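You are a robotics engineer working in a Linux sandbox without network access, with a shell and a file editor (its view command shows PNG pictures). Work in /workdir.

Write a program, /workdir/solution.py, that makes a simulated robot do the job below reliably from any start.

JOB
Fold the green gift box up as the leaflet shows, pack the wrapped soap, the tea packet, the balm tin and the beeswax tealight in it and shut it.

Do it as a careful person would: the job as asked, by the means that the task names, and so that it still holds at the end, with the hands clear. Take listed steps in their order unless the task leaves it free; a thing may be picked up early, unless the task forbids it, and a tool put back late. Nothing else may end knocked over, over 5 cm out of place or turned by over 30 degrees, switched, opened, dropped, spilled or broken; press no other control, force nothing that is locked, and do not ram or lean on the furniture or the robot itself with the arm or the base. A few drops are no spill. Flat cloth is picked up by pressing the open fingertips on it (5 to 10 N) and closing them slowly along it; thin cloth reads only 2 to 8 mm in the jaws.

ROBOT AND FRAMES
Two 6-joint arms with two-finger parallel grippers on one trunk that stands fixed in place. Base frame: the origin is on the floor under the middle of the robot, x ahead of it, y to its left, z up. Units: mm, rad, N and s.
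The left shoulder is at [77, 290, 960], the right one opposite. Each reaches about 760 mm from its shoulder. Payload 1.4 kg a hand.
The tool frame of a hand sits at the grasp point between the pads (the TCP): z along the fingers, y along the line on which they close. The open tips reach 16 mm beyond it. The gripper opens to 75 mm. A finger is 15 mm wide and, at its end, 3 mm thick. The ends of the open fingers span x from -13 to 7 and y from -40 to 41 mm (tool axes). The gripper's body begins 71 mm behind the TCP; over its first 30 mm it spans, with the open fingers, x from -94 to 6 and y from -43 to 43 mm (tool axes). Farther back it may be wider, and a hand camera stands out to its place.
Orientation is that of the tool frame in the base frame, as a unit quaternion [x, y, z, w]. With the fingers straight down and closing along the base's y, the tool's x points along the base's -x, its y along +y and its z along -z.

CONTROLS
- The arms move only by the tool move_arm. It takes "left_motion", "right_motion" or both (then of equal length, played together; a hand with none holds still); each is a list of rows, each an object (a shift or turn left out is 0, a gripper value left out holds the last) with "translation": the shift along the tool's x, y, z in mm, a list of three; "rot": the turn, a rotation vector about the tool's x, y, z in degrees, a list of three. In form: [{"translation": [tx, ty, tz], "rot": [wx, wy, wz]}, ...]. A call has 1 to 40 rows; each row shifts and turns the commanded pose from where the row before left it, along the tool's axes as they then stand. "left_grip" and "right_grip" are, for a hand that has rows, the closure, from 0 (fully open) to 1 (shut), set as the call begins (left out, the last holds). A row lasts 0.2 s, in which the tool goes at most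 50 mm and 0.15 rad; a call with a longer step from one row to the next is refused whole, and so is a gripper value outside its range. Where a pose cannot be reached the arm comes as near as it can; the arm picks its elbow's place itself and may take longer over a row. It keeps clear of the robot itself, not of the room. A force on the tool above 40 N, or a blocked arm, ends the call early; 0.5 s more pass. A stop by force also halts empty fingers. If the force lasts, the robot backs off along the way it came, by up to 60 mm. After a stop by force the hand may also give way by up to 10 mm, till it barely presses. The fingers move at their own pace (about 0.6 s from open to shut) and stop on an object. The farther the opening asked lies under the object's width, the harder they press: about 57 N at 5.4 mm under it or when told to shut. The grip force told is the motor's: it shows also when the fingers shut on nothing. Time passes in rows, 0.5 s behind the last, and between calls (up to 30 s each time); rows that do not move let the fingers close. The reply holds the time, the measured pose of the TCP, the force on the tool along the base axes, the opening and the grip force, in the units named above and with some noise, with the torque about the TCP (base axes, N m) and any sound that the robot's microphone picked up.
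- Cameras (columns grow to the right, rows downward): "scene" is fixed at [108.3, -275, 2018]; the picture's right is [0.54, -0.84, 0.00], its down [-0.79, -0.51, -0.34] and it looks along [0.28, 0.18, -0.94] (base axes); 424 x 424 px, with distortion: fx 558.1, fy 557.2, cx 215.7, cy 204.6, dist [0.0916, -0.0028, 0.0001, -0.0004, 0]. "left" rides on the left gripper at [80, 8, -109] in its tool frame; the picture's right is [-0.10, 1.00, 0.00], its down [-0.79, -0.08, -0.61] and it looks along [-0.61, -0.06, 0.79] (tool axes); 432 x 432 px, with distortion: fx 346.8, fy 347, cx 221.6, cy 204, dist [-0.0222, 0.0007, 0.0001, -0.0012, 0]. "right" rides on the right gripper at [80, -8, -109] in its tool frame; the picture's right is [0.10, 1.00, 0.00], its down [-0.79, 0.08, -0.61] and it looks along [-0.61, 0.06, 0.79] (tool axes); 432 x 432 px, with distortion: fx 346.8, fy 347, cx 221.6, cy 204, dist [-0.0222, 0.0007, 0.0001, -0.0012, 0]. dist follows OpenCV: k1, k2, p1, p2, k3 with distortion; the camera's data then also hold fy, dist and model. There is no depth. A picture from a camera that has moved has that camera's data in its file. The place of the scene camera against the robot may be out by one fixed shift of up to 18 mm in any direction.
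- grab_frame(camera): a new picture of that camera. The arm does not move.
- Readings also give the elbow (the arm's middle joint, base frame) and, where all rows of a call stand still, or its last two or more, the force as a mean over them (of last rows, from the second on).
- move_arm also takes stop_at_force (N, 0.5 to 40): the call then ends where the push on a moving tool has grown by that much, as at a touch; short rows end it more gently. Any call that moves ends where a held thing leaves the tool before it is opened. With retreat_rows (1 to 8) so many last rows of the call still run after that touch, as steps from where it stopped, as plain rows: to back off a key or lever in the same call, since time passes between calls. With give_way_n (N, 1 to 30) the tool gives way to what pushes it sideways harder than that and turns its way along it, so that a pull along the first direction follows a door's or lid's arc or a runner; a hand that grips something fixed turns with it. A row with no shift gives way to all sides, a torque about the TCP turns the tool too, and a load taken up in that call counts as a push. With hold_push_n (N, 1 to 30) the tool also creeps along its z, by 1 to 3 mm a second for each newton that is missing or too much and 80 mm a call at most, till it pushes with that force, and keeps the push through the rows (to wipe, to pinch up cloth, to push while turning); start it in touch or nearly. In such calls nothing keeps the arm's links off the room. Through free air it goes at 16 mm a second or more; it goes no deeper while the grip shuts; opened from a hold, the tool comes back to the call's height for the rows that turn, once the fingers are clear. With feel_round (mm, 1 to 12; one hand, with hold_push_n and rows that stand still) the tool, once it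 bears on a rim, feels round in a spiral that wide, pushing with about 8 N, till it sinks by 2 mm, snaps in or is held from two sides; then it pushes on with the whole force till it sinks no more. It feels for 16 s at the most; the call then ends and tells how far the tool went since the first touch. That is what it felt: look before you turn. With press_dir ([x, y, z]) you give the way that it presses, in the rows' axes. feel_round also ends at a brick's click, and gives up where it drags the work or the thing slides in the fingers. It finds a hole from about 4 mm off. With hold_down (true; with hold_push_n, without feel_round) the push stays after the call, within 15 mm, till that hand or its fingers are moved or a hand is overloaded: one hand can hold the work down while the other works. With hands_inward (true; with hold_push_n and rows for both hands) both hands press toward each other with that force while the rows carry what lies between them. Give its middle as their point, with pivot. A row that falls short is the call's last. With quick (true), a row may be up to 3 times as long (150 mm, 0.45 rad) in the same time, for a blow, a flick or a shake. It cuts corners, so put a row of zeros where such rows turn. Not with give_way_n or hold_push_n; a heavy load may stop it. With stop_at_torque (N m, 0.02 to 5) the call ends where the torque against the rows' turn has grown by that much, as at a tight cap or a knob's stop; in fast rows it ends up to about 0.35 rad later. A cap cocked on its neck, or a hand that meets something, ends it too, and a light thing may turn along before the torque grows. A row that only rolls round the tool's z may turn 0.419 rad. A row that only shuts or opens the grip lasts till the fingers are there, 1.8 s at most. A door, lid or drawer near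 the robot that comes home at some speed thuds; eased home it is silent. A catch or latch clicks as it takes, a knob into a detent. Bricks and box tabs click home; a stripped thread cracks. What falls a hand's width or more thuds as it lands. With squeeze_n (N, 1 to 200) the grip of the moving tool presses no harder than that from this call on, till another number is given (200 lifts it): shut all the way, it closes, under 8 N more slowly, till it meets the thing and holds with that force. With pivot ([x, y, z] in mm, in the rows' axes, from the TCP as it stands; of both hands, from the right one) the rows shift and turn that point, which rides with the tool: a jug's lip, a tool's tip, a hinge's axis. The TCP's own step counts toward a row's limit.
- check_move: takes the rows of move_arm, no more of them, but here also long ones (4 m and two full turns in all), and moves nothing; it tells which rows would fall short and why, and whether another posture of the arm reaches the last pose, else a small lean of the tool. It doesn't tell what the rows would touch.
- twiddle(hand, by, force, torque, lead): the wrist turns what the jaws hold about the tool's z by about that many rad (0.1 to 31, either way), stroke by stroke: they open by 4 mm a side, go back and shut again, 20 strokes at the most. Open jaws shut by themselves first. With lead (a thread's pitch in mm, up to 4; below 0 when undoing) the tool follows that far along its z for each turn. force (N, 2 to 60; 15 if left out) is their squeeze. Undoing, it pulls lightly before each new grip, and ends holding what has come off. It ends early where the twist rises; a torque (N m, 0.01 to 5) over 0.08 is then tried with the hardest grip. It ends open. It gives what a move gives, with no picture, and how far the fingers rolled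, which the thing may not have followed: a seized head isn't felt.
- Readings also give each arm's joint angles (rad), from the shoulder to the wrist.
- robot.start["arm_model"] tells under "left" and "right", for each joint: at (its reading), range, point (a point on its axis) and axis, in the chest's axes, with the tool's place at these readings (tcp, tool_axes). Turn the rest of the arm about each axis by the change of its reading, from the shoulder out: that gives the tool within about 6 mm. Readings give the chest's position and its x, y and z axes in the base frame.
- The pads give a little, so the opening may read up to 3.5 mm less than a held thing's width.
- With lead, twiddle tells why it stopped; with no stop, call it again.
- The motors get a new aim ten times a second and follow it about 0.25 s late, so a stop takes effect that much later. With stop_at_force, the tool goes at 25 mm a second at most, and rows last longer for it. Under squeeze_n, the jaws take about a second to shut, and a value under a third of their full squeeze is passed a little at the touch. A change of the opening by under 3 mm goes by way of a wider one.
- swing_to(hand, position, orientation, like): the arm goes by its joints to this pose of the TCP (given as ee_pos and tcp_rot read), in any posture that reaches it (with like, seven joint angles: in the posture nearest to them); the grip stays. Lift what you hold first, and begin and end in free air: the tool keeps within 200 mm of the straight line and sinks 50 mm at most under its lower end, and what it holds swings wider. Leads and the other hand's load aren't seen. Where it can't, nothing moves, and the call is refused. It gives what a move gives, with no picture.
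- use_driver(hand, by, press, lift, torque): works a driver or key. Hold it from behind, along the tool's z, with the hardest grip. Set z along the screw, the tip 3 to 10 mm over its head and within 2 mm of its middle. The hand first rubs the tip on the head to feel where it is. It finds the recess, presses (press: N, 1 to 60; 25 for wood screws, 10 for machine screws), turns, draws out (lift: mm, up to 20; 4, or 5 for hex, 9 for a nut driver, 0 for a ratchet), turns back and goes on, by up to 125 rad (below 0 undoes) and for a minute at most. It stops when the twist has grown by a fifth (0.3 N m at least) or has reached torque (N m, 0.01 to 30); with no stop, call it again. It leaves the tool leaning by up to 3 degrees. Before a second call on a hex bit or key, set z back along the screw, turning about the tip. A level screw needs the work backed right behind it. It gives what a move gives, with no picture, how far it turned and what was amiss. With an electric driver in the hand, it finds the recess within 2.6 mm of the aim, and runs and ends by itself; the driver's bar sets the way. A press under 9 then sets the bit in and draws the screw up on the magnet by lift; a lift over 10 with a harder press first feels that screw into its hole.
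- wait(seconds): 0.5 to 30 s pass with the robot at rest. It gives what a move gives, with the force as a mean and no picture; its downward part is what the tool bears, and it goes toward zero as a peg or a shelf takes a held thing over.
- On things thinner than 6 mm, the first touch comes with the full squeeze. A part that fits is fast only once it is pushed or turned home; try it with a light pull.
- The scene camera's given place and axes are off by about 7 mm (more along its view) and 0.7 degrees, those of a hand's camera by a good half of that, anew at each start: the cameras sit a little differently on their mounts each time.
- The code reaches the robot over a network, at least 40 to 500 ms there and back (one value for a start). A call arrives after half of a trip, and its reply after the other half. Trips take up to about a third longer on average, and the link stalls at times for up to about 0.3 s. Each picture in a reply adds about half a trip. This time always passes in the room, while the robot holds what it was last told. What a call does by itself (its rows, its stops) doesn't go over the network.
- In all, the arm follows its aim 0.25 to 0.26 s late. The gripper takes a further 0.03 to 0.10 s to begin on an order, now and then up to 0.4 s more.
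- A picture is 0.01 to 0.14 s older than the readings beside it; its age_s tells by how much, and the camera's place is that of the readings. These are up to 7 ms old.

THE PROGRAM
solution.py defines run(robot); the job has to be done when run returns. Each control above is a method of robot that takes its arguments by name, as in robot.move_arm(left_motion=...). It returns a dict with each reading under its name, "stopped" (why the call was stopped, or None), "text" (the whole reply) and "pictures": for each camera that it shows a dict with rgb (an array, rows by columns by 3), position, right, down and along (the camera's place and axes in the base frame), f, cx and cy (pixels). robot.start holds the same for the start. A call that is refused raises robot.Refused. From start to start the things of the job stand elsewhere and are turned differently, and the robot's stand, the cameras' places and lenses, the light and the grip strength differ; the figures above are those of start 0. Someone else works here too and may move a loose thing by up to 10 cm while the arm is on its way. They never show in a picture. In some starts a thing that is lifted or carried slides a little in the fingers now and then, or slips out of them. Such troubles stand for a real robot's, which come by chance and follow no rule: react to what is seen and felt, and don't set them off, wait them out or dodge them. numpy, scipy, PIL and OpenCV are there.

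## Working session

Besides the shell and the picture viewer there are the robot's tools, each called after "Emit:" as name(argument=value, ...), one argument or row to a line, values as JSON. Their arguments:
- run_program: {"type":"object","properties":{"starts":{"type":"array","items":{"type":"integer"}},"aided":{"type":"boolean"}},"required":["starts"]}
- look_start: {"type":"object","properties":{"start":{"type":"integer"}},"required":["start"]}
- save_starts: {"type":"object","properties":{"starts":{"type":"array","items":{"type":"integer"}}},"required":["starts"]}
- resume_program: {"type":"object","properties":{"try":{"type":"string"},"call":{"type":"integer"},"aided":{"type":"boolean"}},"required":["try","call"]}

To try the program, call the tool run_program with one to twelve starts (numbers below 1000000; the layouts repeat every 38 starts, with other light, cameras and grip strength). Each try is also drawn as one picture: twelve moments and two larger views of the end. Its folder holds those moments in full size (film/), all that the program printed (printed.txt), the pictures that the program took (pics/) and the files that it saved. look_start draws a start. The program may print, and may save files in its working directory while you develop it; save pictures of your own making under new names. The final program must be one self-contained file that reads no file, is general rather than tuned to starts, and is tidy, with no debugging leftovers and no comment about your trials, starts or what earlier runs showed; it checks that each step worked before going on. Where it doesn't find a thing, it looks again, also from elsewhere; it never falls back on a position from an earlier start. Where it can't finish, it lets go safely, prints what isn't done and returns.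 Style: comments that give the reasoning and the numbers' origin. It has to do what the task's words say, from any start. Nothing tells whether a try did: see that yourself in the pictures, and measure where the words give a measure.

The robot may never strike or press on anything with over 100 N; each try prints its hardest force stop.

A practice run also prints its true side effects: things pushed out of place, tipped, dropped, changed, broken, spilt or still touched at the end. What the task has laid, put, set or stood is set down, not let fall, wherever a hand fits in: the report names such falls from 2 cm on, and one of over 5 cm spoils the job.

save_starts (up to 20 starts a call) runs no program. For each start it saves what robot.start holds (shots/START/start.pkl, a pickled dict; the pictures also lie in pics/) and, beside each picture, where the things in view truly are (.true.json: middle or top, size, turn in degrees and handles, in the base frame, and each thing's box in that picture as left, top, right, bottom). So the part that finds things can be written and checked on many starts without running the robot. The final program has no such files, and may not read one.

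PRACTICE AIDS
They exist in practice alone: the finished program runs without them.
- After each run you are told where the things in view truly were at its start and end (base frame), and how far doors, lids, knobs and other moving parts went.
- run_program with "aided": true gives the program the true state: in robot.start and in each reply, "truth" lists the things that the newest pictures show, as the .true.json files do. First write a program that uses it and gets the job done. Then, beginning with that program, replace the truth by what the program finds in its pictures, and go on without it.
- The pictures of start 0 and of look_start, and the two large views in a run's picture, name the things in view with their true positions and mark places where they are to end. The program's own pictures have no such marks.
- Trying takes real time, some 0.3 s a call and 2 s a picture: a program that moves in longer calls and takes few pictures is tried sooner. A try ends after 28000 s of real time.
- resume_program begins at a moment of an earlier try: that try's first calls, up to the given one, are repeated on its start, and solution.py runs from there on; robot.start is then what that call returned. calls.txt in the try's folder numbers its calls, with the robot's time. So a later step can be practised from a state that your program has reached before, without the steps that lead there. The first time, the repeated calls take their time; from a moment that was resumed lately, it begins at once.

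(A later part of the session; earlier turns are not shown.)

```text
truly, parts that move: green gift box back wall turns from 90 (shut) to 0 (open) degrees: -0 at the start, -5.1 to 90.6 on the way, 87.6 at the end; green gift box lid flap turns from 90 (shut) to 0 (open) degrees: 0 at the start, 0 to 109.8 on the way, 83.1 at the end; green gift box right back ear turns from 90 (shut) to 0 (open) degrees: 0 at the start, -69 to 157.8 on the way, 89.4 at the end; green gift box lid turns from 90 (shut) to 0 (open) degrees: -0 at the start, -0.3 to 95.4 on the way, 95.3 at the end; green gift box right side turns from 90 (shut) to 0 (open) degrees: 0 at the start, 0 to 158.1 on the way, 90.2 at the end; green gift box left back ear turns from 90 (shut) to 0 (open) degrees: 0 at the start, -69 to 162.1 on the way, 89.4 at the end; green gift box right lid wing turns from 90 (shut) to 0 (open) degrees: 0 at the start, 0 to 167.2 on the way, 93.7 at the end; green gift box left side turns from 90 (shut) to 0 (open) degrees: -0 at the start, -0 to 158.1 on the way, 89.9 at the end
Trouble: the fingers slip off the edge of the top
Trouble: the fingers slip off the edge of the top
Trouble: the robot cut a move short
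Trouble: the robot cut a move short
Trouble: the robot cut a move short
Trouble: the fingers slip off the edge of the wing-
Carrying the soap: stopped in row 8 (left hand): the held thing left the tool
Trouble: stopped in row 4 (left hand): the force on the tool passed its limit at 40 N (the readings are from after the stop)
The box is folded, packed and shut.
1030 end front 90 top 95 inner 85 back 88 lid 95 flap 83 side+ 90 side- 90 front ear+ 90 front ear- 90 back ear+ 89 back ear- 89 wing+ 94 wing- 96 cpu 113

start 81: the program ran to its end; ended at 1325 s after 657 calls; force stops 0; side effects: none; picture: runs/066_start81/film.png
truly, at the start (base frame, mm): green gift box middle [380.0, -82.0, 731.0], turned 14.0 degrees; wrapped soap middle [516.0, 149.0, 739.0], turned -24.0 degrees; green gift box inside top [379.0, -81.0, 733.0], turned 14.0 degrees; tea packet middle [337.0, 274.0, 739.0], turned -87.0 degrees; balm tin middle [456.0, 257.0, 739.0], turned -137.0 degrees; beeswax tealight middle [366.0, 406.0, 738.0], turned 63.0 degrees; green gift box left back ear middle [249.0, -19.0, 731.0], turned to 0.0 degrees (shut 90.0, open 0.0); green gift box left side middle [272.0, -110.0, 731.0], turned to -0.0 degrees (shut 90.0, open 0.0); green gift box back wall middle [357.0, 8.0, 731.0], turned to -0.0 degrees (shut 90.0, open 0.0); green gift box left lid wing middle [237.0, 72.0, 731.0], turned to 0.0 degrees (shut 90.0, open 0.0); green gift box lid middle [335.0, 94.0, 731.0], turned to -0.0 degrees (shut 90.0, open 0.0); green gift box lid flap middle [314.0, 176.0, 731.0], turned to 0.0 degrees (shut 90.0, open 0.0); green gift box left front ear middle [296.0, -202.0, 731.0], turned to -0.0 degrees (shut 90.0, open 0.0); green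 gift box front wall middle [403.0, -173.0, 731.0], turned to -0.0 degrees (shut 90.0, open 0.0); mould tube middle [352.0, 520.0, 772.0], turned -90.0 degrees; green gift box right back ear middle [464.0, 35.0, 731.0], turned to 0.0 degrees (shut 90.0, open 0.0)
truly, at the end (base frame, mm): green gift box middle [381.0, -120.0, 731.0], turned 0.0 degrees; green gift box inside top [381.0, -118.0, 733.0], turned 0.0 degrees; green gift box wall top middle [381.0, -186.0, 780.0], turned to 94.8 degrees (shut 90.0, open 0.0); green gift box left front ear middle [324.0, -186.0, 756.0], turned to 89.6 degrees (shut 90.0, open 0.0); green gift box front wall middle [381.0, -189.0, 756.0], turned to 89.5 degrees (shut 90.0, open 0.0); green gift box inner wall middle [381.0, -182.0, 756.0], turned to 84.5 degrees (shut 90.0, open 0.0); green gift box lid flap middle [381.0, -178.0, 754.0], turned to 84.0 degrees (shut 90.0, open 0.0); mould tube middle [352.0, 520.0, 772.0], turned -90.0 degrees; green gift box left side middle [294.0, -121.0, 756.0], turned to 90.2 degrees (shut 90.0, open 0.0); green gift box left lid wing middle [299.0, -116.0, 759.0], turned to 92.2 degrees (shut 90.0, open 0.0); green gift box lid middle [380.0, -113.0, 777.0], turned to 95.3 degrees (shut 90.0, open 0.0); mould tube middle [437.0, 520.0, 772.0], turned -90.0 degrees; green gift box right side middle [467.0, -119.0, 756.0], turned to 90.1 degrees (shut 90.0, open 0.0); green gift box left back ear middle [321.0, -54.0, 756.0], turned to 89.5 degrees (shut 90.0, open 0.0); green gift box back wall middle [380.0, -50.0, 756.0], turned to 87.6 degrees (shut 90.0, open 0.0); wick pin middle [582.0, 503.0, 800.0], turned -90.0 degrees
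truly, parts that move: green gift box left back ear turns from 90 (shut) to 0 (open) degrees: 0 at the start, -50.5 to 162.2 on the way, 89.5 at the end; green gift box left side turns from 90 (shut) to 0 (open) degrees: -0 at the start, -0 to 152.4 on the way, 90.2 at the end; green gift box back wall turns from 90 (shut) to 0 (open) degrees: -0 at the start, -2.5 to 90.6 on the way, 87.6 at the end; green gift box left lid wing turns from 90 (shut) to 0 (open) degrees: 0 at the start, 0 to 165.9 on the way, 92.2 at the end; green gift box lid turns from 90 (shut) to 0 (open) degrees: -0 at the start, -0.3 to 95.4 on the way, 95.3 at the end; green gift box lid flap turns from 90 (shut) to 0 (open) degrees: 0 at the start, 0 to 118.4 on the way, 84 at the end; green gift box left front ear turns from 90 (shut) to 0 (open) degrees: -0 at the start, -44.3 to 162 on the way, 89.6 at the end; green gift box front wall turns from 90 (shut) to 0 (open) degrees: -0 at the start, -0.1 to 90.7 on the way, 89.5 at the end
The box is folded, packed and shut.
657 end front 90 top 95 inner 84 back 88 lid 95 flap 84 side+ 90 side- 90 front ear+ 90 front ear- 90 back ear+ 90 back ear- 90 wing+ 91 wing- 92 cpu 106

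start 83: the program ran to its end; ended at 1536 s after 681 calls; force stops 0; side effects: none; picture: runs/066_start83/film.png
truly, at the start (base frame, mm): green gift box middle [515.0, -223.0, 731.0], turned 29.0 degrees; wrapped soap middle [446.0, 348.0, 739.0], turned 72.0 degrees; green gift box inside top [514.0, -221.0, 733.0], turned 29.0 degrees; tea packet middle [561.0, 81.0, 739.0], turned -144.0 degrees; balm tin middle [425.0, 141.0, 739.0], turned -47.0 degrees; beeswax tealight middle [519.0, 248.0, 738.0], turned 114.0 degrees; green gift box left lid wing middle [338.0, -108.0, 731.0], turned to 0.0 degrees (shut 90.0, open 0.0); green gift box lid flap middle [387.0, 11.0, 731.0], turned to 0.0 degrees (shut 90.0, open 0.0); green gift box lid middle [427.0, -63.0, 731.0], turned to -0.0 degrees (shut 90.0, open 0.0); green gift box left back ear middle [373.0, -194.0, 731.0], turned to 0.0 degrees (shut 90.0, open 0.0); mould tube middle [452.0, 420.0, 772.0], turned -90.0 degrees; green gift box back wall middle [470.0, -141.0, 731.0], turned to -0.0 degrees (shut 90.0, open 0.0); green gift box right lid wing middle [514.0, -12.0, 731.0], turned to 0.0 degrees (shut 90.0, open 0.0); green gift box left side middle [417.0, -276.0, 731.0], turned to 0.0 degrees (shut 90.0, open 0.0); mould tube middle [537.0, 420.0, 772.0], turned -90.0 degrees; mould tube middle [452.0, 495.0, 772.0], turned -90.0 degrees
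truly, at the end (base frame, mm): green gift box middle [387.0, -65.0, 731.0], turned -32.0 degrees; green gift box inside top [388.0, -63.0, 733.0], turned -32.0 degrees; mould tube middle [452.0, 420.0, 772.0], turned -90.0 degrees; green gift box wall top middle [353.0, -121.0, 781.0], turned to 90.1 degrees (shut 90.0, open 0.0); mould tube middle [452.0, 495.0, 772.0], turned -90.0 degrees; green gift box front wall middle [351.0, -124.0, 756.0], turned to 89.4 degrees (shut 90.0, open 0.0); green gift box inner wall middle [355.0, -118.0, 756.0], turned to 89.0 degrees (shut 90.0, open 0.0); green gift box lid flap middle [357.0, -114.0, 754.0], turned to 84.3 degrees (shut 90.0, open 0.0); green gift box left front ear middle [304.0, -91.0, 756.0], turned to 89.6 degrees (shut 90.0, open 0.0); mould tube middle [537.0, 420.0, 772.0], turned -90.0 degrees; green gift box lid middle [391.0, -59.0, 777.0], turned to 95.3 degrees (shut 90.0, open 0.0); green gift box right side middle [461.0, -110.0, 756.0], turned to 90.3 degrees (shut 90.0, open 0.0); green gift box right lid wing middle [458.0, -102.0, 759.0], turned to 97.1 degrees (shut 90.0, open 0.0); mould tube middle [537.0, 495.0, 772.0], turned -90.0 degrees; green gift box left side middle [314.0, -19.0, 756.0], turned to 90.3 degrees (shut 90.0, open 0.0); green gift box left lid wing middle [321.0, -18.0, 759.0], turned to 92.2 degrees (shut 90.0, open 0.0)
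truly, parts that move: green gift box left lid wing turns from 90 (shut) to 0 (open) degrees: 0 at the start, 0 to 162.7 on the way, 92.2 at the end; green gift box lid flap turns from 90 (shut) to 0 (open) degrees: 0 at the start, 0 to 121.2 on the way, 84.3 at the end; green gift box lid turns from 90 (shut) to 0 (open) degrees: -0 at the start, -0.2 to 95.3 on the way, 95.3 at the end; green gift box left back ear turns from 90 (shut) to 0 (open) degrees: 0 at the start, -74.7 to 163.5 on the way, 89.5 at the end; green gift box back wall turns from 90 (shut) to 0 (open) degrees: -0 at the start, -5.5 to 90.6 on the way, 87.6 at the end; green gift box right lid wing turns from 90 (shut) to 0 (open) degrees: 0 at the start, 0 to 170.6 on the way, 97.1 at the end; green gift box left side turns from 90 (shut) to 0 (open) degrees: 0 at the start, 0 to 159.9 on the way, 90.3 at the end; green gift box left front ear turns from 90 (shut) to 0 (open) degrees: -0 at the start, -74.7 to 159.6 on the way, 89.6 at the end
The box is folded, packed and shut.
681 end front 89 top 90 inner 89 back 88 lid 95 flap 84 side+ 90 side- 90 front ear+ 90 front ear- 90 back ear+ 90 back ear- 90 wing+ 97 wing- 92 cpu 86

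start 84: the program ran to its end; ended at 1347 s after 681 calls; force stops 0; side effects: none; picture: runs/066_start84/film.png
truly, at the start (base frame, mm): green gift box middle [442.0, -123.0, 731.0], turned 18.0 degrees; wrapped soap middle [485.0, 229.0, 739.0], turned 50.0 degrees; green gift box inside top [442.0, -121.0, 733.0], turned 18.0 degrees; tea packet middle [409.0, 248.0, 739.0], turned -82.0 degrees; balm tin middle [322.0, 273.0, 739.0], turned 90.0 degrees; beeswax tealight middle [539.0, 147.0, 738.0], turned 138.0 degrees; green gift box left back ear middle [307.0, -69.0, 731.0], turned to 0.0 degrees (shut 90.0, open 0.0); green gift box left side middle [337.0, -158.0, 731.0], turned to 0.0 degrees (shut 90.0, open 0.0); green gift box back wall middle [413.0, -34.0, 731.0], turned to -0.0 degrees (shut 90.0, open 0.0); mould tube middle [352.0, 420.0, 772.0], turned -90.0 degrees; green gift box left lid wing middle [289.0, 21.0, 731.0], turned to 0.0 degrees (shut 90.0, open 0.0); mould tube middle [437.0, 420.0, 772.0], turned -90.0 degrees; green gift box lid flap middle [359.0, 130.0, 731.0], turned to 0.0 degrees (shut 90.0, open 0.0); green gift box lid middle [385.0, 50.0, 731.0], turned to -0.0 degrees (shut 90.0, open 0.0); green gift box left front ear middle [366.0, -248.0, 731.0], turned to -0.0 degrees (shut 90.0, open 0.0); green gift box front wall middle [472.0, -212.0, 731.0], turned to -0.0 degrees (shut 90.0, open 0.0)
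truly, at the end (base frame, mm): green gift box middle [382.0, -164.0, 731.0], turned 0.0 degrees; green gift box inside top [382.0, -163.0, 733.0], turned 0.0 degrees; green gift box wall top middle [382.0, -230.0, 781.0], turned to 88.6 degrees (shut 90.0, open 0.0); green gift box front wall middle [382.0, -234.0, 756.0], turned to 89.4 degrees (shut 90.0, open 0.0); green gift box inner wall middle [382.0, -227.0, 757.0], turned to 90.6 degrees (shut 90.0, open 0.0); green gift box lid flap middle [382.0, -222.0, 754.0], turned to 84.2 degrees (shut 90.0, open 0.0); green gift box left side middle [296.0, -164.0, 756.0], turned to 90.0 degrees (shut 90.0, open 0.0); green gift box left lid wing middle [300.0, -159.0, 759.0], turned to 90.7 degrees (shut 90.0, open 0.0); green gift box lid middle [382.0, -157.0, 777.0], turned to 95.3 degrees (shut 90.0, open 0.0); green gift box right front ear middle [439.0, -230.0, 756.0], turned to 89.6 degrees (shut 90.0, open 0.0); green gift box right lid wing middle [464.0, -159.0, 759.0], turned to 89.3 degrees (shut 90.0, open 0.0); green gift box right side middle [469.0, -164.0, 756.0], turned to 89.9 degrees (shut 90.0, open 0.0); green gift box back wall middle [382.0, -94.0, 756.0], turned to 87.6 degrees (shut 90.0, open 0.0); green gift box right back ear middle [441.0, -98.0, 756.0], turned to 89.4 degrees (shut 90.0, open 0.0)
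truly, parts that move: green gift box left back ear turns from 90 (shut) to 0 (open) degrees: 0 at the start, -68.9 to 161.2 on the way, 89.4 at the end; green gift box left side turns from 90 (shut) to 0 (open) degrees: 0 at the start, 0 to 158 on the way, 90 at the end; green gift box back wall turns from 90 (shut) to 0 (open) degrees: -0 at the start, -5.9 to 90.6 on the way, 87.6 at the end; green gift box left lid wing turns from 90 (shut) to 0 (open) degrees: 0 at the start, 0 to 165.7 on the way, 90.7 at the end; green gift box lid flap turns from 90 (shut) to 0 (open) degrees: 0 at the start, 0 to 110.2 on the way, 84.2 at the end; green gift box lid turns from 90 (shut) to 0 (open) degrees: -0 at the start, -0.1 to 95.4 on the way, 95.3 at the end; green gift box left front ear turns from 90 (shut) to 0 (open) degrees: -0 at the start, -68.9 to 160.9 on the way, 89.6 at the end; green gift box front wall turns from 90 (shut) to 0 (open) degrees: -0 at the start, -0.5 to 90.5 on the way, 89.4 at the end
Trouble: the fingers slip off the edge of the front
The box is folded, packed and shut.
681 end front 89 top 89 inner 91 back 88 lid 95 flap 84 side+ 90 side- 90 front ear+ 90 front ear- 90 back ear+ 89 back ear- 89 wing+ 89 wing- 91 cpu 88

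start 87: the program ran to its end; ended at 1765 s after 932 calls; force stops 1, the hardest at 40 N; side effects: none; picture: runs/066_start87/film.png
truly, at the start (base frame, mm): green gift box middle [459.0, -260.0, 731.0], turned 163.0 degrees; wrapped soap middle [594.0, -7.0, 739.0], turned -37.0 degrees; green gift box inside top [459.0, -262.0, 733.0], turned 163.0 degrees; tea packet middle [495.0, 124.0, 739.0], turned 27.0 degrees; balm tin middle [410.0, 72.0, 739.0], turned -4.0 degrees; beeswax tealight middle [359.0, -2.0, 738.0], turned 4.0 degrees; green gift box right side middle [353.0, -228.0, 731.0], turned to 0.0 degrees (shut 90.0, open 0.0); green gift box right front ear middle [381.0, -137.0, 731.0], turned to -0.0 degrees (shut 90.0, open 0.0); green gift box right back ear middle [326.0, -317.0, 731.0], turned to 0.0 degrees (shut 90.0, open 0.0); green gift box front wall middle [487.0, -171.0, 731.0], turned to -0.0 degrees (shut 90.0, open 0.0); green gift box wall top middle [495.0, -144.0, 731.0], turned to -0.0 degrees (shut 90.0, open 0.0); green gift box back wall middle [432.0, -350.0, 731.0], turned to -0.0 degrees (shut 90.0, open 0.0); mould tube middle [402.0, 320.0, 772.0], turned -90.0 degrees; green gift box inner wall middle [503.0, -118.0, 731.0], turned to 0.0 degrees (shut 90.0, open 0.0); green gift box right lid wing middle [309.0, -408.0, 731.0], turned to 0.0 degrees (shut 90.0, open 0.0); mould tube middle [487.0, 320.0, 772.0], turned -90.0 degrees
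truly, at the end (base frame, mm): green gift box middle [459.0, 84.0, 731.0], turned 164.0 degrees; green gift box inside top [459.0, 82.0, 733.0], turned 164.0 degrees; mould tube middle [402.0, 320.0, 772.0], turned -90.0 degrees; mould tube middle [402.0, 395.0, 772.0], turned -90.0 degrees; mould tube middle [487.0, 320.0, 772.0], turned -90.0 degrees; mould tube middle [487.0, 395.0, 772.0], turned -90.0 degrees; green gift box right front ear middle [422.0, 163.0, 756.0], turned to 89.6 degrees (shut 90.0, open 0.0); green gift box wall top middle [477.0, 148.0, 780.0], turned to 91.3 degrees (shut 90.0, open 0.0); green gift box right side middle [376.0, 107.0, 756.0], turned to 89.8 degrees (shut 90.0, open 0.0); green gift box right lid wing middle [381.0, 101.0, 759.0], turned to 96.3 degrees (shut 90.0, open 0.0); green gift box front wall middle [478.0, 151.0, 756.0], turned to 89.4 degrees (shut 90.0, open 0.0); green gift box inner wall middle [476.0, 144.0, 756.0], turned to 87.9 degrees (shut 90.0, open 0.0); green gift box lid flap middle [475.0, 140.0, 754.0], turned to 84.3 degrees (shut 90.0, open 0.0); green gift box lid middle [457.0, 77.0, 777.0], turned to 95.3 degrees (shut 90.0, open 0.0); wick pin middle [632.0, 337.0, 800.0], turned -90.0 degrees; wick pin middle [632.0, 303.0, 800.0], turned -90.0 degrees
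truly, parts that move: green gift box right side turns from 90 (shut) to 0 (open) degrees: 0 at the start, 0 to 159.6 on the way, 89.8 at the end; green gift box right front ear turns from 90 (shut) to 0 (open) degrees: -0 at the start, -74.1 to 162.4 on the way, 89.6 at the end; green gift box right back ear turns from 90 (shut) to 0 (open) degrees: 0 at the start, -74 to 161.9 on the way, 89.5 at the end; green gift box front wall turns from 90 (shut) to 0 (open) degrees: -0 at the start, -0.1 to 90.6 on the way, 89.4 at the end; green gift box wall top turns from 90 (shut) to 0 (open) degrees: -0 at the start, -0 to 148.3 on the way, 91.3 at the end; green gift box back wall turns from 90 (shut) to 0 (open) degrees: -0 at the start, -0.8 to 90.6 on the way, 87.6 at the end; green gift box inner wall turns from 90 (shut) to 0 (open) degrees: 0 at the start, 0 to 108.6 on the way, 87.9 at the end; green gift box right lid wing turns from 90 (shut) to 0 (open) degrees: 0 at the start, 0 to 170.6 on the way, 96.3 at the end
Carrying the balm tin: stopped in row 3 (left hand): the held thing left the tool
The box is folded, packed and shut.
932 end front 89 top 91 inner 88 back 88 lid 95 flap 84 side+ 90 side- 90 front ear+ 90 front ear- 90 back ear+ 90 back ear- 90 wing+ 96 wing- 98 cpu 109

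start 89: the program ran to its end; ended at 1569 s after 852 calls; force stops 0; side effects: none; picture: runs/066_start89/film.png
truly, at the start (base frame, mm): green gift box middle [372.0, -176.0, 731.0], turned 9.0 degrees; wrapped soap middle [520.0, 62.0, 739.0], turned -35.0 degrees; green gift box inside top [372.0, -174.0, 733.0], turned 9.0 degrees; tea packet middle [337.0, 174.0, 739.0], turned 0.0 degrees; balm tin middle [350.0, 286.0, 739.0], turned -37.0 degrees; beeswax tealight middle [544.0, 157.0, 738.0], turned -145.0 degrees; mould tube middle [352.0, 370.0, 772.0], turned -90.0 degrees; green gift box left back ear middle [249.0, -100.0, 731.0], turned to 0.0 degrees (shut 90.0, open 0.0); green gift box left lid wing middle [245.0, -8.0, 731.0], turned to 0.0 degrees (shut 90.0, open 0.0); mould tube middle [437.0, 370.0, 772.0], turned -90.0 degrees; green gift box back wall middle [358.0, -83.0, 731.0], turned to -0.0 degrees (shut 90.0, open 0.0); green gift box lid middle [345.0, 4.0, 731.0], turned to -0.0 degrees (shut 90.0, open 0.0); green gift box lid flap middle [333.0, 87.0, 731.0], turned to 0.0 degrees (shut 90.0, open 0.0); mould tube middle [352.0, 445.0, 772.0], turned -90.0 degrees; green gift box left side middle [262.0, -193.0, 731.0], turned to -0.0 degrees (shut 90.0, open 0.0); mould tube middle [437.0, 445.0, 772.0], turned -90.0 degrees
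truly, at the end (base frame, mm): green gift box middle [375.0, -164.0, 731.0], turned -16.0 degrees; green gift box inside top [375.0, -163.0, 733.0], turned -16.0 degrees; mould tube middle [352.0, 370.0, 772.0], turned -90.0 degrees; green gift box wall top middle [356.0, -228.0, 781.0], turned to 89.6 degrees (shut 90.0, open 0.0); mould tube middle [352.0, 445.0, 772.0], turned -90.0 degrees; mould tube middle [437.0, 370.0, 772.0], turned -90.0 degrees; green gift box front wall middle [355.0, -231.0, 756.0], turned to 89.4 degrees (shut 90.0, open 0.0); green gift box inner wall middle [357.0, -224.0, 756.0], turned to 89.6 degrees (shut 90.0, open 0.0); green gift box lid flap middle [359.0, -220.0, 754.0], turned to 84.3 degrees (shut 90.0, open 0.0); green gift box right front ear middle [411.0, -243.0, 756.0], turned to 89.6 degrees (shut 90.0, open 0.0); green gift box lid middle [377.0, -157.0, 777.0], turned to 95.3 degrees (shut 90.0, open 0.0); green gift box left side middle [292.0, -140.0, 756.0], turned to 90.4 degrees (shut 90.0, open 0.0); green gift box left lid wing middle [298.0, -137.0, 759.0], turned to 93.3 degrees (shut 90.0, open 0.0); green gift box right lid wing middle [455.0, -182.0, 759.0], turned to 87.9 degrees (shut 90.0, open 0.0); green gift box right side middle [458.0, -188.0, 756.0], turned to 89.8 degrees (shut 90.0, open 0.0); green gift box back wall middle [394.0, -97.0, 756.0], turned to 87.6 degrees (shut 90.0, open 0.0)
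truly, parts that move: green gift box left back ear turns from 90 (shut) to 0 (open) degrees: 0 at the start, -76.5 to 162.3 on the way, 89.5 at the end; green gift box left lid wing turns from 90 (shut) to 0 (open) degrees: 0 at the start, 0 to 170.6 on the way, 93.3 at the end; green gift box back wall turns from 90 (shut) to 0 (open) degrees: -0 at the start, -4.1 to 90.6 on the way, 87.6 at the end; green gift box lid turns from 90 (shut) to 0 (open) degrees: -0 at the start, -0.4 to 95.4 on the way, 95.3 at the end; green gift box lid flap turns from 90 (shut) to 0 (open) degrees: 0 at the start, 0 to 113.5 on the way, 84.3 at the end; green gift box left side turns from 90 (shut) to 0 (open) degrees: -0 at the start, -0 to 160.4 on the way, 90.4 at the end; green gift box inner wall turns from 90 (shut) to 0 (open) degrees: -0 at the start, -0 to 111.9 on the way, 89.6 at the end; green gift box left front ear turns from 90 (shut) to 0 (open) degrees: -0 at the start, -76.6 to 163.9 on the way, 89.6 at the end
Trouble: stopped in row 2 (right hand): the arm was blocked
The box is folded, packed and shut.
852 end front 89 top 90 inner 90 back 88 lid 95 flap 84 side+ 90 side- 90 front ear+ 90 front ear- 90 back ear+ 89 back ear- 90 wing+ 88 wing- 93 cpu 99

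start 90: the program ran to its end; ended at 1538 s after 683 calls; force stops 0; side effects: none; picture: runs/066_start90/film.png
truly, at the start (base frame, mm): green gift box middle [412.0, -141.0, 731.0], turned -2.0 degrees; wrapped soap middle [252.0, 290.0, 739.0], turned 83.0 degrees; green gift box inside top [412.0, -140.0, 733.0], turned -2.0 degrees; tea packet middle [275.0, 384.0, 739.0], turned 22.0 degrees; balm tin middle [401.0, 272.0, 739.0], turned 18.0 degrees; beeswax tealight middle [267.0, 197.0, 738.0], turned 31.0 degrees; green gift box left back ear middle [305.0, -44.0, 731.0], turned to 0.0 degrees (shut 90.0, open 0.0); green gift box left lid wing middle [319.0, 47.0, 731.0], turned to 0.0 degrees (shut 90.0, open 0.0); green gift box left side middle [301.0, -137.0, 731.0], turned to 0.0 degrees (shut 90.0, open 0.0); green gift box back wall middle [416.0, -48.0, 731.0], turned to -0.0 degrees (shut 90.0, open 0.0); green gift box lid middle [419.0, 41.0, 731.0], turned to -0.0 degrees (shut 90.0, open 0.0); green gift box lid flap middle [422.0, 125.0, 731.0], turned to 0.0 degrees (shut 90.0, open 0.0); green gift box left front ear middle [298.0, -232.0, 731.0], turned to -0.0 degrees (shut 90.0, open 0.0); green gift box right lid wing middle [519.0, 40.0, 731.0], turned to 0.0 degrees (shut 90.0, open 0.0); green gift box right back ear middle [526.0, -52.0, 731.0], turned to 0.0 degrees (shut 90.0, open 0.0); mould tube middle [302.0, 520.0, 772.0], turned -90.0 degrees
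truly, at the end (base frame, mm): green gift box middle [381.0, -134.0, 731.0], turned -2.0 degrees; green gift box inside top [381.0, -132.0, 733.0], turned -2.0 degrees; green gift box wall top middle [378.0, -200.0, 780.0], turned to 94.9 degrees (shut 90.0, open 0.0); green gift box left front ear middle [321.0, -198.0, 756.0], turned to 89.6 degrees (shut 90.0, open 0.0); green gift box front wall middle [378.0, -203.0, 756.0], turned to 89.5 degrees (shut 90.0, open 0.0); green gift box inner wall middle [379.0, -196.0, 756.0], turned to 84.5 degrees (shut 90.0, open 0.0); green gift box lid flap middle [379.0, -191.0, 754.0], turned to 84.1 degrees (shut 90.0, open 0.0); mould tube middle [302.0, 520.0, 772.0], turned -90.0 degrees; mould tube middle [387.0, 520.0, 772.0], turned -90.0 degrees; green gift box left side middle [294.0, -131.0, 756.0], turned to 89.8 degrees (shut 90.0, open 0.0); green gift box lid middle [381.0, -127.0, 777.0], turned to 95.3 degrees (shut 90.0, open 0.0); green gift box left lid wing middle [299.0, -126.0, 759.0], turned to 89.6 degrees (shut 90.0, open 0.0); mould tube middle [302.0, 595.0, 772.0], turned -90.0 degrees; green gift box right lid wing middle [461.0, -131.0, 759.0], turned to 94.5 degrees (shut 90.0, open 0.0); green gift box right side middle [467.0, -137.0, 756.0], turned to 90.1 degrees (shut 90.0, open 0.0); mould tube middle [387.0, 595.0, 772.0], turned -90.0 degrees
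truly, parts that move: green gift box left back ear turns from 90 (shut) to 0 (open) degrees: 0 at the start, -51.3 to 161.6 on the way, 89.4 at the end; green gift box left lid wing turns from 90 (shut) to 0 (open) degrees: 0 at the start, 0 to 164 on the way, 89.6 at the end; green gift box left side turns from 90 (shut) to 0 (open) degrees: 0 at the start, 0 to 152.6 on the way, 89.8 at the end; green gift box back wall turns from 90 (shut) to 0 (open) degrees: -0 at the start, -5.6 to 90.5 on the way, 87.6 at the end; green gift box lid turns from 90 (shut) to 0 (open) degrees: -0 at the start, -0.3 to 95.4 on the way, 95.3 at the end; green gift box lid flap turns from 90 (shut) to 0 (open) degrees: 0 at the start, 0 to 119.5 on the way, 84.1 at the end; green gift box left front ear turns from 90 (shut) to 0 (open) degrees: -0 at the start, -45.2 to 161.7 on the way, 89.6 at the end; green gift box right lid wing turns from 90 (shut) to 0 (open) degrees: 0 at the start, 0 to 167.6 on the way, 94.5 at the end
Trouble: the robot cut a move short
The box is folded, packed and shut.
683 end front 90 top 95 inner 84 back 88 lid 95 flap 84 side+ 90 side- 90 front ear+ 90 front ear- 90 back ear+ 89 back ear- 89 wing+ 94 wing- 90 cpu 98

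start 107: the program ran to its end; ended at 1441 s after 768 calls; force stops 0; side effects: none; picture: runs/066_start107/film.png
truly, at the start (base frame, mm): green gift box middle [440.0, -364.0, 731.0], turned 19.0 degrees; wrapped soap middle [555.0, 49.0, 739.0], turned -163.0 degrees; green gift box inside top [440.0, -363.0, 733.0], turned 19.0 degrees; tea packet middle [457.0, 99.0, 739.0], turned 8.0 degrees; balm tin middle [350.0, 33.0, 739.0], turned -52.0 degrees; beeswax tealight middle [497.0, 192.0, 738.0], turned -12.0 degrees; green gift box lid middle [381.0, -192.0, 731.0], turned to -0.0 degrees (shut 90.0, open 0.0); green gift box lid flap middle [354.0, -112.0, 731.0], turned to 0.0 degrees (shut 90.0, open 0.0); green gift box left lid wing middle [285.0, -222.0, 731.0], turned to 0.0 degrees (shut 90.0, open 0.0); green gift box back wall middle [410.0, -276.0, 731.0], turned to -0.0 degrees (shut 90.0, open 0.0); green gift box right lid wing middle [475.0, -156.0, 731.0], turned to 0.0 degrees (shut 90.0, open 0.0); mould tube middle [402.0, 395.0, 772.0], turned -90.0 degrees; green gift box left back ear middle [305.0, -312.0, 731.0], turned to 0.0 degrees (shut 90.0, open 0.0); green gift box right back ear middle [515.0, -240.0, 731.0], turned to 0.0 degrees (shut 90.0, open 0.0); mould tube middle [402.0, 320.0, 772.0], turned -90.0 degrees; mould tube middle [487.0, 395.0, 772.0], turned -90.0 degrees
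truly, at the end (base frame, mm): green gift box middle [360.0, -129.0, 731.0], turned 32.0 degrees; green gift box inside top [359.0, -128.0, 733.0], turned 32.0 degrees; mould tube middle [402.0, 320.0, 772.0], turned -90.0 degrees; mould tube middle [402.0, 395.0, 772.0], turned -90.0 degrees; green gift box left front ear middle [346.0, -215.0, 756.0], turned to 89.6 degrees (shut 90.0, open 0.0); green gift box left side middle [287.0, -174.0, 756.0], turned to 89.9 degrees (shut 90.0, open 0.0); green gift box left lid wing middle [288.0, -168.0, 759.0], turned to 89.8 degrees (shut 90.0, open 0.0); green gift box wall top middle [395.0, -185.0, 780.0], turned to 90.8 degrees (shut 90.0, open 0.0); green gift box front wall middle [397.0, -188.0, 756.0], turned to 89.4 degrees (shut 90.0, open 0.0); green gift box inner wall middle [393.0, -182.0, 756.0], turned to 88.6 degrees (shut 90.0, open 0.0); green gift box lid flap middle [391.0, -178.0, 754.0], turned to 84.0 degrees (shut 90.0, open 0.0); mould tube middle [487.0, 320.0, 772.0], turned -90.0 degrees; green gift box lid middle [357.0, -123.0, 777.0], turned to 95.4 degrees (shut 90.0, open 0.0); mould tube middle [487.0, 395.0, 772.0], turned -90.0 degrees; green gift box back wall middle [324.0, -69.0, 756.0], turned to 87.6 degrees (shut 90.0, open 0.0); green gift box right lid wing middle [428.0, -82.0, 759.0], turned to 87.9 degrees (shut 90.0, open 0.0)
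truly, parts that move: green gift box lid turns from 90 (shut) to 0 (open) degrees: -0 at the start, -0.2 to 95.4 on the way, 95.4 at the end; green gift box lid flap turns from 90 (shut) to 0 (open) degrees: 0 at the start, 0 to 112.3 on the way, 84 at the end; green gift box left lid wing turns from 90 (shut) to 0 (open) degrees: 0 at the start, 0 to 167.2 on the way, 89.8 at the end; green gift box back wall turns from 90 (shut) to 0 (open) degrees: -0 at the start, -4.8 to 91 on the way, 87.6 at the end; green gift box right lid wing turns from 90 (shut) to 0 (open) degrees: 0 at the start, 0 to 154 on the way, 87.9 at the end; green gift box left back ear turns from 90 (shut) to 0 (open) degrees: 0 at the start, -74.4 to 162.9 on the way, 89.4 at the end; green gift box right back ear turns from 90 (shut) to 0 (open) degrees: 0 at the start, -74.5 to 163.1 on the way, 89.4 at the end; green gift box left side turns from 90 (shut) to 0 (open) degrees: 0 at the start, 0 to 159.5 on the way, 89.9 at the end
Trouble: the back ear+ is not in the fingers
The box is folded, packed and shut.
768 end front 89 top 91 inner 89 back 88 lid 95 flap 84 side+ 90 side- 90 front ear+ 90 front ear- 90 back ear+ 89 back ear- 89 wing+ 88 wing- 90 cpu 86

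start 111: the program ran to its end; ended at 1639 s after 757 calls; force stops 0; side effects: none; picture: runs/066_start111/film.png
truly, at the start (base frame, mm): green gift box middle [448.0, -353.0, 731.0], turned 21.0 degrees; wrapped soap middle [304.0, 218.0, 739.0], turned 88.0 degrees; green gift box inside top [447.0, -352.0, 733.0], turned 21.0 degrees; tea packet middle [470.0, 5.0, 739.0], turned -153.0 degrees; balm tin middle [342.0, 88.0, 739.0], turned -127.0 degrees; beeswax tealight middle [326.0, 0.0, 738.0], turned 67.0 degrees; green gift box lid flap middle [353.0, -105.0, 731.0], turned to 0.0 degrees (shut 90.0, open 0.0); green gift box left lid wing middle [288.0, -216.0, 731.0], turned to 0.0 degrees (shut 90.0, open 0.0); green gift box left back ear middle [311.0, -306.0, 731.0], turned to 0.0 degrees (shut 90.0, open 0.0); green gift box lid middle [383.0, -183.0, 731.0], turned to -0.0 degrees (shut 90.0, open 0.0); green gift box back wall middle [415.0, -266.0, 731.0], turned to -0.0 degrees (shut 90.0, open 0.0); green gift box left side middle [344.0, -393.0, 731.0], turned to 0.0 degrees (shut 90.0, open 0.0); green gift box right lid wing middle [476.0, -145.0, 731.0], turned to 0.0 degrees (shut 90.0, open 0.0); green gift box right back ear middle [519.0, -227.0, 731.0], turned to 0.0 degrees (shut 90.0, open 0.0); green gift box left front ear middle [378.0, -482.0, 731.0], turned to -0.0 degrees (shut 90.0, open 0.0); green gift box right side middle [552.0, -314.0, 731.0], turned to 0.0 degrees (shut 90.0, open 0.0)
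truly, at the end (base frame, mm): green gift box middle [351.0, -115.0, 731.0], turned 35.0 degrees; green gift box inside top [350.0, -114.0, 733.0], turned 35.0 degrees; mould tube middle [352.0, 320.0, 772.0], turned -90.0 degrees; green gift box left front ear middle [343.0, -202.0, 756.0], turned to 89.6 degrees (shut 90.0, open 0.0); green gift box wall top middle [390.0, -169.0, 781.0], turned to 89.0 degrees (shut 90.0, open 0.0); green gift box left side middle [281.0, -165.0, 756.0], turned to 89.6 degrees (shut 90.0, open 0.0); green gift box left lid wing middle [282.0, -158.0, 760.0], turned to 91.8 degrees (shut 90.0, open 0.0); green gift box front wall middle [391.0, -171.0, 756.0], turned to 89.4 degrees (shut 90.0, open 0.0); green gift box inner wall middle [387.0, -166.0, 756.0], turned to 90.1 degrees (shut 90.0, open 0.0); green gift box lid flap middle [385.0, -162.0, 757.0], turned to 85.6 degrees (shut 90.0, open 0.0); green gift box lid middle [347.0, -109.0, 779.0], turned to 94.1 degrees (shut 90.0, open 0.0); green gift box left back ear middle [265.0, -96.0, 756.0], turned to 89.4 degrees (shut 90.0, open 0.0); wick pin middle [582.0, 337.0, 800.0], turned -90.0 degrees; wick pin middle [582.0, 371.0, 800.0], turned -90.0 degrees; wick pin middle [582.0, 405.0, 800.0], turned -90.0 degrees; green gift box back wall middle [311.0, -58.0, 756.0], turned to 87.5 degrees (shut 90.0, open 0.0)
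truly, parts that move: green gift box lid flap turns from 90 (shut) to 0 (open) degrees: 0 at the start, 0 to 117.4 on the way, 85.6 at the end; green gift box left lid wing turns from 90 (shut) to 0 (open) degrees: 0 at the start, 0 to 165.6 on the way, 91.8 at the end; green gift box left back ear turns from 90 (shut) to 0 (open) degrees: 0 at the start, -46.4 to 164.1 on the way, 89.4 at the end; green gift box lid turns from 90 (shut) to 0 (open) degrees: -0 at the start, -0.2 to 94.3 on the way, 94.1 at the end; green gift box back wall turns from 90 (shut) to 0 (open) degrees: -0 at the start, -4.8 to 90.6 on the way, 87.5 at the end; green gift box left side turns from 90 (shut) to 0 (open) degrees: 0 at the start, 0 to 153.4 on the way, 89.6 at the end; green gift box right lid wing turns from 90 (shut) to 0 (open) degrees: 0 at the start, 0 to 172 on the way, 90.3 at the end; green gift box right back ear turns from 90 (shut) to 0 (open) degrees: 0 at the start, -73.1 to 164.7 on the way, 89.4 at the end
The box is folded, packed and shut.
757 end front 89 top 89 inner 90 back 88 lid 94 flap 86 side+ 90 side- 90 front ear+ 90 front ear- 90 back ear+ 89 back ear- 89 wing+ 90 wing- 92 cpu 109

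start 138: the program ran to its end; ended at 1614 s after 833 calls; force stops 0; side effects: sampler soap on the floor; sampler soap was dropped, not set down; wrapped soap was let fall 73 cm into its place; picture: runs/066_start138/film.png
truly, at the start (base frame, mm): green gift box middle [518.0, -349.0, 731.0], turned 21.0 degrees; wrapped soap middle [505.0, 42.0, 739.0], turned 160.0 degrees; green gift box inside top [518.0, -347.0, 733.0], turned 21.0 degrees; tea packet middle [566.0, 241.0, 739.0], turned 78.0 degrees; balm tin middle [651.0, 104.0, 739.0], turned -23.0 degrees; beeswax tealight middle [360.0, -8.0, 738.0], turned -40.0 degrees; green gift box left lid wing middle [359.0, -211.0, 731.0], turned to 0.0 degrees (shut 90.0, open 0.0); green gift box left back ear middle [382.0, -301.0, 731.0], turned to 0.0 degrees (shut 90.0, open 0.0); green gift box lid middle [454.0, -178.0, 731.0], turned to 0.0 degrees (shut 90.0, open 0.0); green gift box lid flap middle [425.0, -100.0, 731.0], turned to 0.0 degrees (shut 90.0, open 0.0); mould tube middle [452.0, 395.0, 772.0], turned -90.0 degrees; green gift box back wall middle [485.0, -261.0, 731.0], turned to -0.0 degrees (shut 90.0, open 0.0); mould tube middle [452.0, 320.0, 772.0], turned -90.0 degrees; green gift box left side middle [414.0, -388.0, 731.0], turned to 0.0 degrees (shut 90.0, open 0.0); green gift box right lid wing middle [547.0, -140.0, 731.0], turned to 0.0 degrees (shut 90.0, open 0.0); mould tube middle [537.0, 395.0, 772.0], turned -90.0 degrees
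truly, at the end (base frame, mm): green gift box middle [653.0, -243.0, 771.0], turned 71.0 degrees; green gift box inside top [651.0, -242.0, 771.0], turned 71.0 degrees; tea packet middle [359.0, -160.0, 739.0], turned 161.0 degrees; balm tin middle [663.0, 108.0, 739.0], turned -31.0 degrees; beeswax tealight middle [571.0, -493.0, 738.0], turned -41.0 degrees; mould tube middle [452.0, 320.0, 772.0], turned -90.0 degrees; mould tube middle [452.0, 395.0, 772.0], turned -90.0 degrees; green gift box left lid wing middle [464.0, -263.0, 754.0], turned to 93.0 degrees (shut 90.0, open 0.0); green gift box lid flap middle [415.0, -160.0, 748.0], turned to 22.5 degrees (shut 90.0, open 0.0); mould tube middle [537.0, 320.0, 772.0], turned -90.0 degrees; mould tube middle [537.0, 395.0, 772.0], turned -90.0 degrees; green gift box lid middle [493.0, -187.0, 735.0], turned to 3.4 degrees (shut 90.0, open 0.0); green gift box left back ear middle [569.0, -276.0, 753.0], turned to 88.0 degrees (shut 90.0, open 0.0); green gift box left side middle [611.0, -320.0, 791.0], turned to 89.6 degrees (shut 90.0, open 0.0); pouring pan middle [422.0, 600.0, 737.0], turned -90.0 degrees; green gift box right lid wing middle [517.0, -111.0, 754.0], turned to 95.9 degrees (shut 90.0, open 0.0)
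truly, parts that move: green gift box left lid wing turns from 90 (shut) to 0 (open) degrees: 0 at the start, 0 to 162.8 on the way, 93 at the end; green gift box left back ear turns from 90 (shut) to 0 (open) degrees: 0 at the start, -45.2 to 160.4 on the way, 88 at the end; green gift box lid turns from 90 (shut) to 0 (open) degrees: 0 at the start, -0.1 to 22.2 on the way, 3.4 at the end; green gift box lid flap turns from 90 (shut) to 0 (open) degrees: 0 at the start, 0 to 117.2 on the way, 22.5 at the end; green gift box back wall turns from 90 (shut) to 0 (open) degrees: -0 at the start, -5 to 90.6 on the way, 34.6 at the end; green gift box left side turns from 90 (shut) to 0 (open) degrees: 0 at the start, 0 to 153 on the way, 89.6 at the end; green gift box right lid wing turns from 90 (shut) to 0 (open) degrees: 0 at the start, 0 to 171.6 on the way, 95.9 at the end; green gift box left front ear turns from 90 (shut) to 0 (open) degrees: -0 at the start, -52.7 to 162.3 on the way, 89.6 at the end
Trouble: the soap was not found
Trouble: the box does not look as it should
Trouble: the box does not look as it should
Trouble: the box does not look as it should
Trouble: the box does not look as it should
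Trouble: the box does not look as it should
Trouble: the box does not look as it should
Trouble: the box does not look as it should
Trouble: the box does not look as it should
Trouble: the box does not look as it should
Trouble: the box does not look as it should
Trouble: the box does not look as it should
Trouble: the box does not look as it should
Not done: the box does not look as it should
833 end front 89 top 93 inner 86 back 35 lid 3 flap 22 side+ 90 side- 90 front ear+ 90 front ear- 90 back ear+ 85 back ear- 88 wing+ 96 wing- 93 cpu 106
```

```bash
cd /workdir; cp -r src keep/src_066; grep -n "carry\|pack\|say\|best place\|shift\|gift\|stopped\|traced\|reach\|heard\|soap\|tea " runs/066_start138/lines.txt | cut -c1-220 | head -80
```

```text
3:42   gift soap 22 ['0.76+0.40', '0.41+0.00', '0.34+0.00'] [517.  35. 730.] 158 | ([505.0, 42.0, 739.0], 160.0)
4:42   gift tea packet 22 ['0.43+-0.02', '0.61+0.38', '0.29+-0.05', '0.30+-0.04'] [584.5 235.  730. ] 76 | ([566.0, 241.0, 739.0], 78.0)
5:42   gift tealight 22 ['0.34+-0.03', '0.50+0.47', '0.14+0.00', '0.13+-0.01'] [368.5 -11.5 730. ] 0 | ([360.0, -8.0, 738.0], -40.0)
6:42   gift balm tin 22 ['0.43+0.27', '0.28+0.02'] [667.5  96.  730. ] 0 | ([651.0, 104.0, 739.0], -23.0)
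9:42 best place [ 403. -250.] -30 5 value -2 of 118 84
10:42 carry soap 16 left 1 [517.  35.] -> [403. 160.] 0
11:44   traced soap 1.28 [517.  35. 730.] 158 [-2.  2.  0.] 158 | ([505.0, 42.0, 739.0], 160.0)
12:49   soap gripped 39.5 [517.8  37.2 743.5] | ([506.0, 44.0, 739.0], 159.0, 0)
13:58   soap down 39.5 [402.9 159.5 731. ] | ([392.0, 163.0, 739.0], -179.0, 0)
14:61   traced soap 1.29 [403. 160. 730.] 0 [-1.  0.  0.] 0 | ([392.0, 163.0, 739.0], -179.0)
15:62   soap left [402. 160. 730.] | ([392.0, 163.0, 739.0], -179.0, 0)
16:62 carry tealight 16 left 0 [368.5 -11.5] -> [508. 160.] 0
17:64   traced tealight 1.12 [368.5 -11.5 730. ] 0 [ 0. -2.  0.] 0 | ([360.0, -8.0, 738.0], -40.0)
20:80   traced tealight 1.23 [508. 160. 730.] 0 [-1.  0.  0.] 0 | ([497.0, 164.0, 738.0], 38.0)
22:81 shift ((13.25), 'left', ((-45, 225, 3.0), 177), ((0, 20, 3.0), 11)) to [ 403. -250.  730.] -29.999999999999993
53:138 best place [ 463. -250.] -30 2 value 28 of 128 75
54:138 shift ((13.6), 'left', ((-45, 225, 3.0), 64), ((0, 20, 3.0), 52)) to [ 463. -250.  730.] -30.000000000000014
91:232 best place [ 433. -200.] 15 1 value 39 of 118 14
92:232 shift ((13.25), 'left', ((-45, 225, 3.0), 123), ((0, 20, 3.0), 11)) to [ 445.5 -221.5  730. ] -4.076897037670555
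101:245 shift ((14.0), 'left', ((0, 150, 3.0), 58), ((0, -95, 3.0), 47)) to [ 433. -200.  730.] 14.999999999999986
143:364 stopped stopped in row 2 (right hand): the held thing left the tool; the commanded pose is now the measured one
151:374   heard: click, click
170:400 best place [ 553. -200.] 30 -4 value 30 of 140 54
171:400 shift ((12.0), 'right', (0, 1, -30), None) to [ 553. -200.  730.] 30.00000000000001
225:514 best place [ 463. -250.] 0 -8 value -14 of 172 19
226:514 shift ((12.0), 'right', (0, 1, -30), None) to [ 463. -250.  730.] 7.105427357601002e-15
230:525 carry tealight 10 right 0 [507. 160.] -> [ 578. -505.] 0
231:527   traced tealight 1.05 [507. 160. 730.] 0 [ 5. -1.  0.] 0 | ([497.0, 164.0, 738.0], 38.0)
234:546   traced tealight 0.86 [ 578. -505.  730.] 0 None None | ([571.0, -493.0, 738.0], -41.0)
235:550   gift tealight 2 ['0.56+0.50'] [ 575.5 -503.5  730. ] 0 | ([571.0, -493.0, 738.0], -41.0)
244:569 best place [ 403. -200.] -15 9 value -9 for packing of 79
245:569 shift ((15.0), 'right', (0, 1, 0), None) to [ 403. -200.  730.] -14.999999999999991
249:582 pack tea packet -37
250:582 carry tea packet -28 left 0 [584.5 235. ] -> [508. 160.] 120
251:584   traced tea packet 0.97 [584.5 235.  730. ] 76 [-5.  4.  0.] 76 | ([566.0, 241.0, 739.0], 78.0)
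252:591   tea packet gripped 63.4 [581.6 236.  746.8] | ([572.0, 241.0, 740.0], 71.0, 2)
253:600   tea packet down 62.6 [506.2 159.  730.2] | ([500.0, 165.0, 740.0], 117.0, 1)
254:603   traced tea packet 1.27 [508. 160. 730.] 120 [0. 8. 0.] 114 | ([497.0, 169.0, 739.0], 115.0)
255:604   tea packet left [508. 168. 730.] | ([497.0, 169.0, 739.0], 115.0, 0)
257:604 pack tea packet 6
258:604 carry tea packet 6 right 0 [508. 168.] -> [ 389.1 -163.3] -16
259:606   traced tea packet 1.03 [508. 168. 730.] 114 [ 5. -5.  0.] 114 | ([497.0, 169.0, 739.0], 115.0)
260:615   tea packet gripped 63.1 [514.2 163.4 747. ] | ([496.0, 168.0, 740.0], 117.0, 3)
261:623   tea packet down 62.4 [ 387.9 -164.4  730.1] | ([377.0, -166.0, 741.0], 164.0, 1)
262:626   traced tea packet 1.03 [ 389.1 -163.3  733. ] -16 [ -5. -15.   0.] -19 | ([378.0, -165.0, 739.0], 162.0)
263:627   tea packet left [ 384.1 -178.3  733. ] | ([378.0, -165.0, 739.0], 162.0, 0)
265:627 pack soap -10
266:627 carry soap 16 left 0 [402. 160.] -> [403. 160.] 120
267:629   traced soap 1.28 [402. 160. 730.] 0 [ 1. -3.  0.] 0 | ([392.0, 163.0, 739.0], -179.0)
268:637   soap gripped 59.6 [403.2 157.2 743.2] | ([395.0, 163.0, 739.0], -179.0, 0)
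269:646   soap down 59.6 [404.  159.  730.3] | ([394.0, 162.0, 739.0], -59.0, 0)
270:649   traced soap 1.29 [403. 160. 730.] 120 [2. 0. 0.] 120 | ([394.0, 162.0, 739.0], -59.0)
271:650   soap left [405. 160. 730.] | ([394.0, 162.0, 739.0], -59.0, 0)
273:650 pack soap 2
274:650 carry soap 2 right 0 [405. 160.] -> [ 375.9 -209.5] -16
275:652   traced soap 1.20 [405. 160. 730.] 120 [ 5. -3.  0.] 120 | ([394.0, 162.0, 739.0], -59.0)
276:657   soap gripped 59.7 [409.5 157.3 743.5] | ([395.0, 161.0, 739.0], -60.0, 0)
277:668   soap down 59.7 [ 378.1 -210.   732.1] | ([369.0, -210.0, 743.0], -16.0, 0)
278:670   heard: thud
279:671   traced soap 0.50 [ 375.9 -209.5  733. ] -16 None None | ([189.0, -217.0, 9.0], -127.0)
280:675   gift soap 2 None None None | ([189.0, -217.0, 9.0], -127.0)
281:678   gift soap 2 None None None | ([189.0, -217.0, 9.0], -127.0)
282:693   gift soap 10 None None None | ([189.0, -217.0, 9.0], -127.0)
283:709   gift soap 10 None None None | ([189.0, -217.0, 9.0], -127.0)
284:724   gift soap 10 None None None | ([189.0, -217.0, 9.0], -127.0)
285:724 say Trouble: the soap was not found
289:733 say Trouble: the box does not look as it should
293:742 say Trouble: the box does not look as it should
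297:751 say Trouble: the box does not look as it should
301:760 say Trouble: the box does not look as it should
305:769 say Trouble: the box does not look as it should
309:778 say Trouble: the box does not look as it should
313:787 say Trouble: the box does not look as it should
317:796 say Trouble: the box does not look as it should
321:805 say Trouble: the box does not look as it should
325:814 say Trouble: the box does not look as it should
329:823 say Trouble: the box does not look as it should
333:832 say Trouble: the box does not look as it should
334:832 say Not done: the box does not look as it should
```

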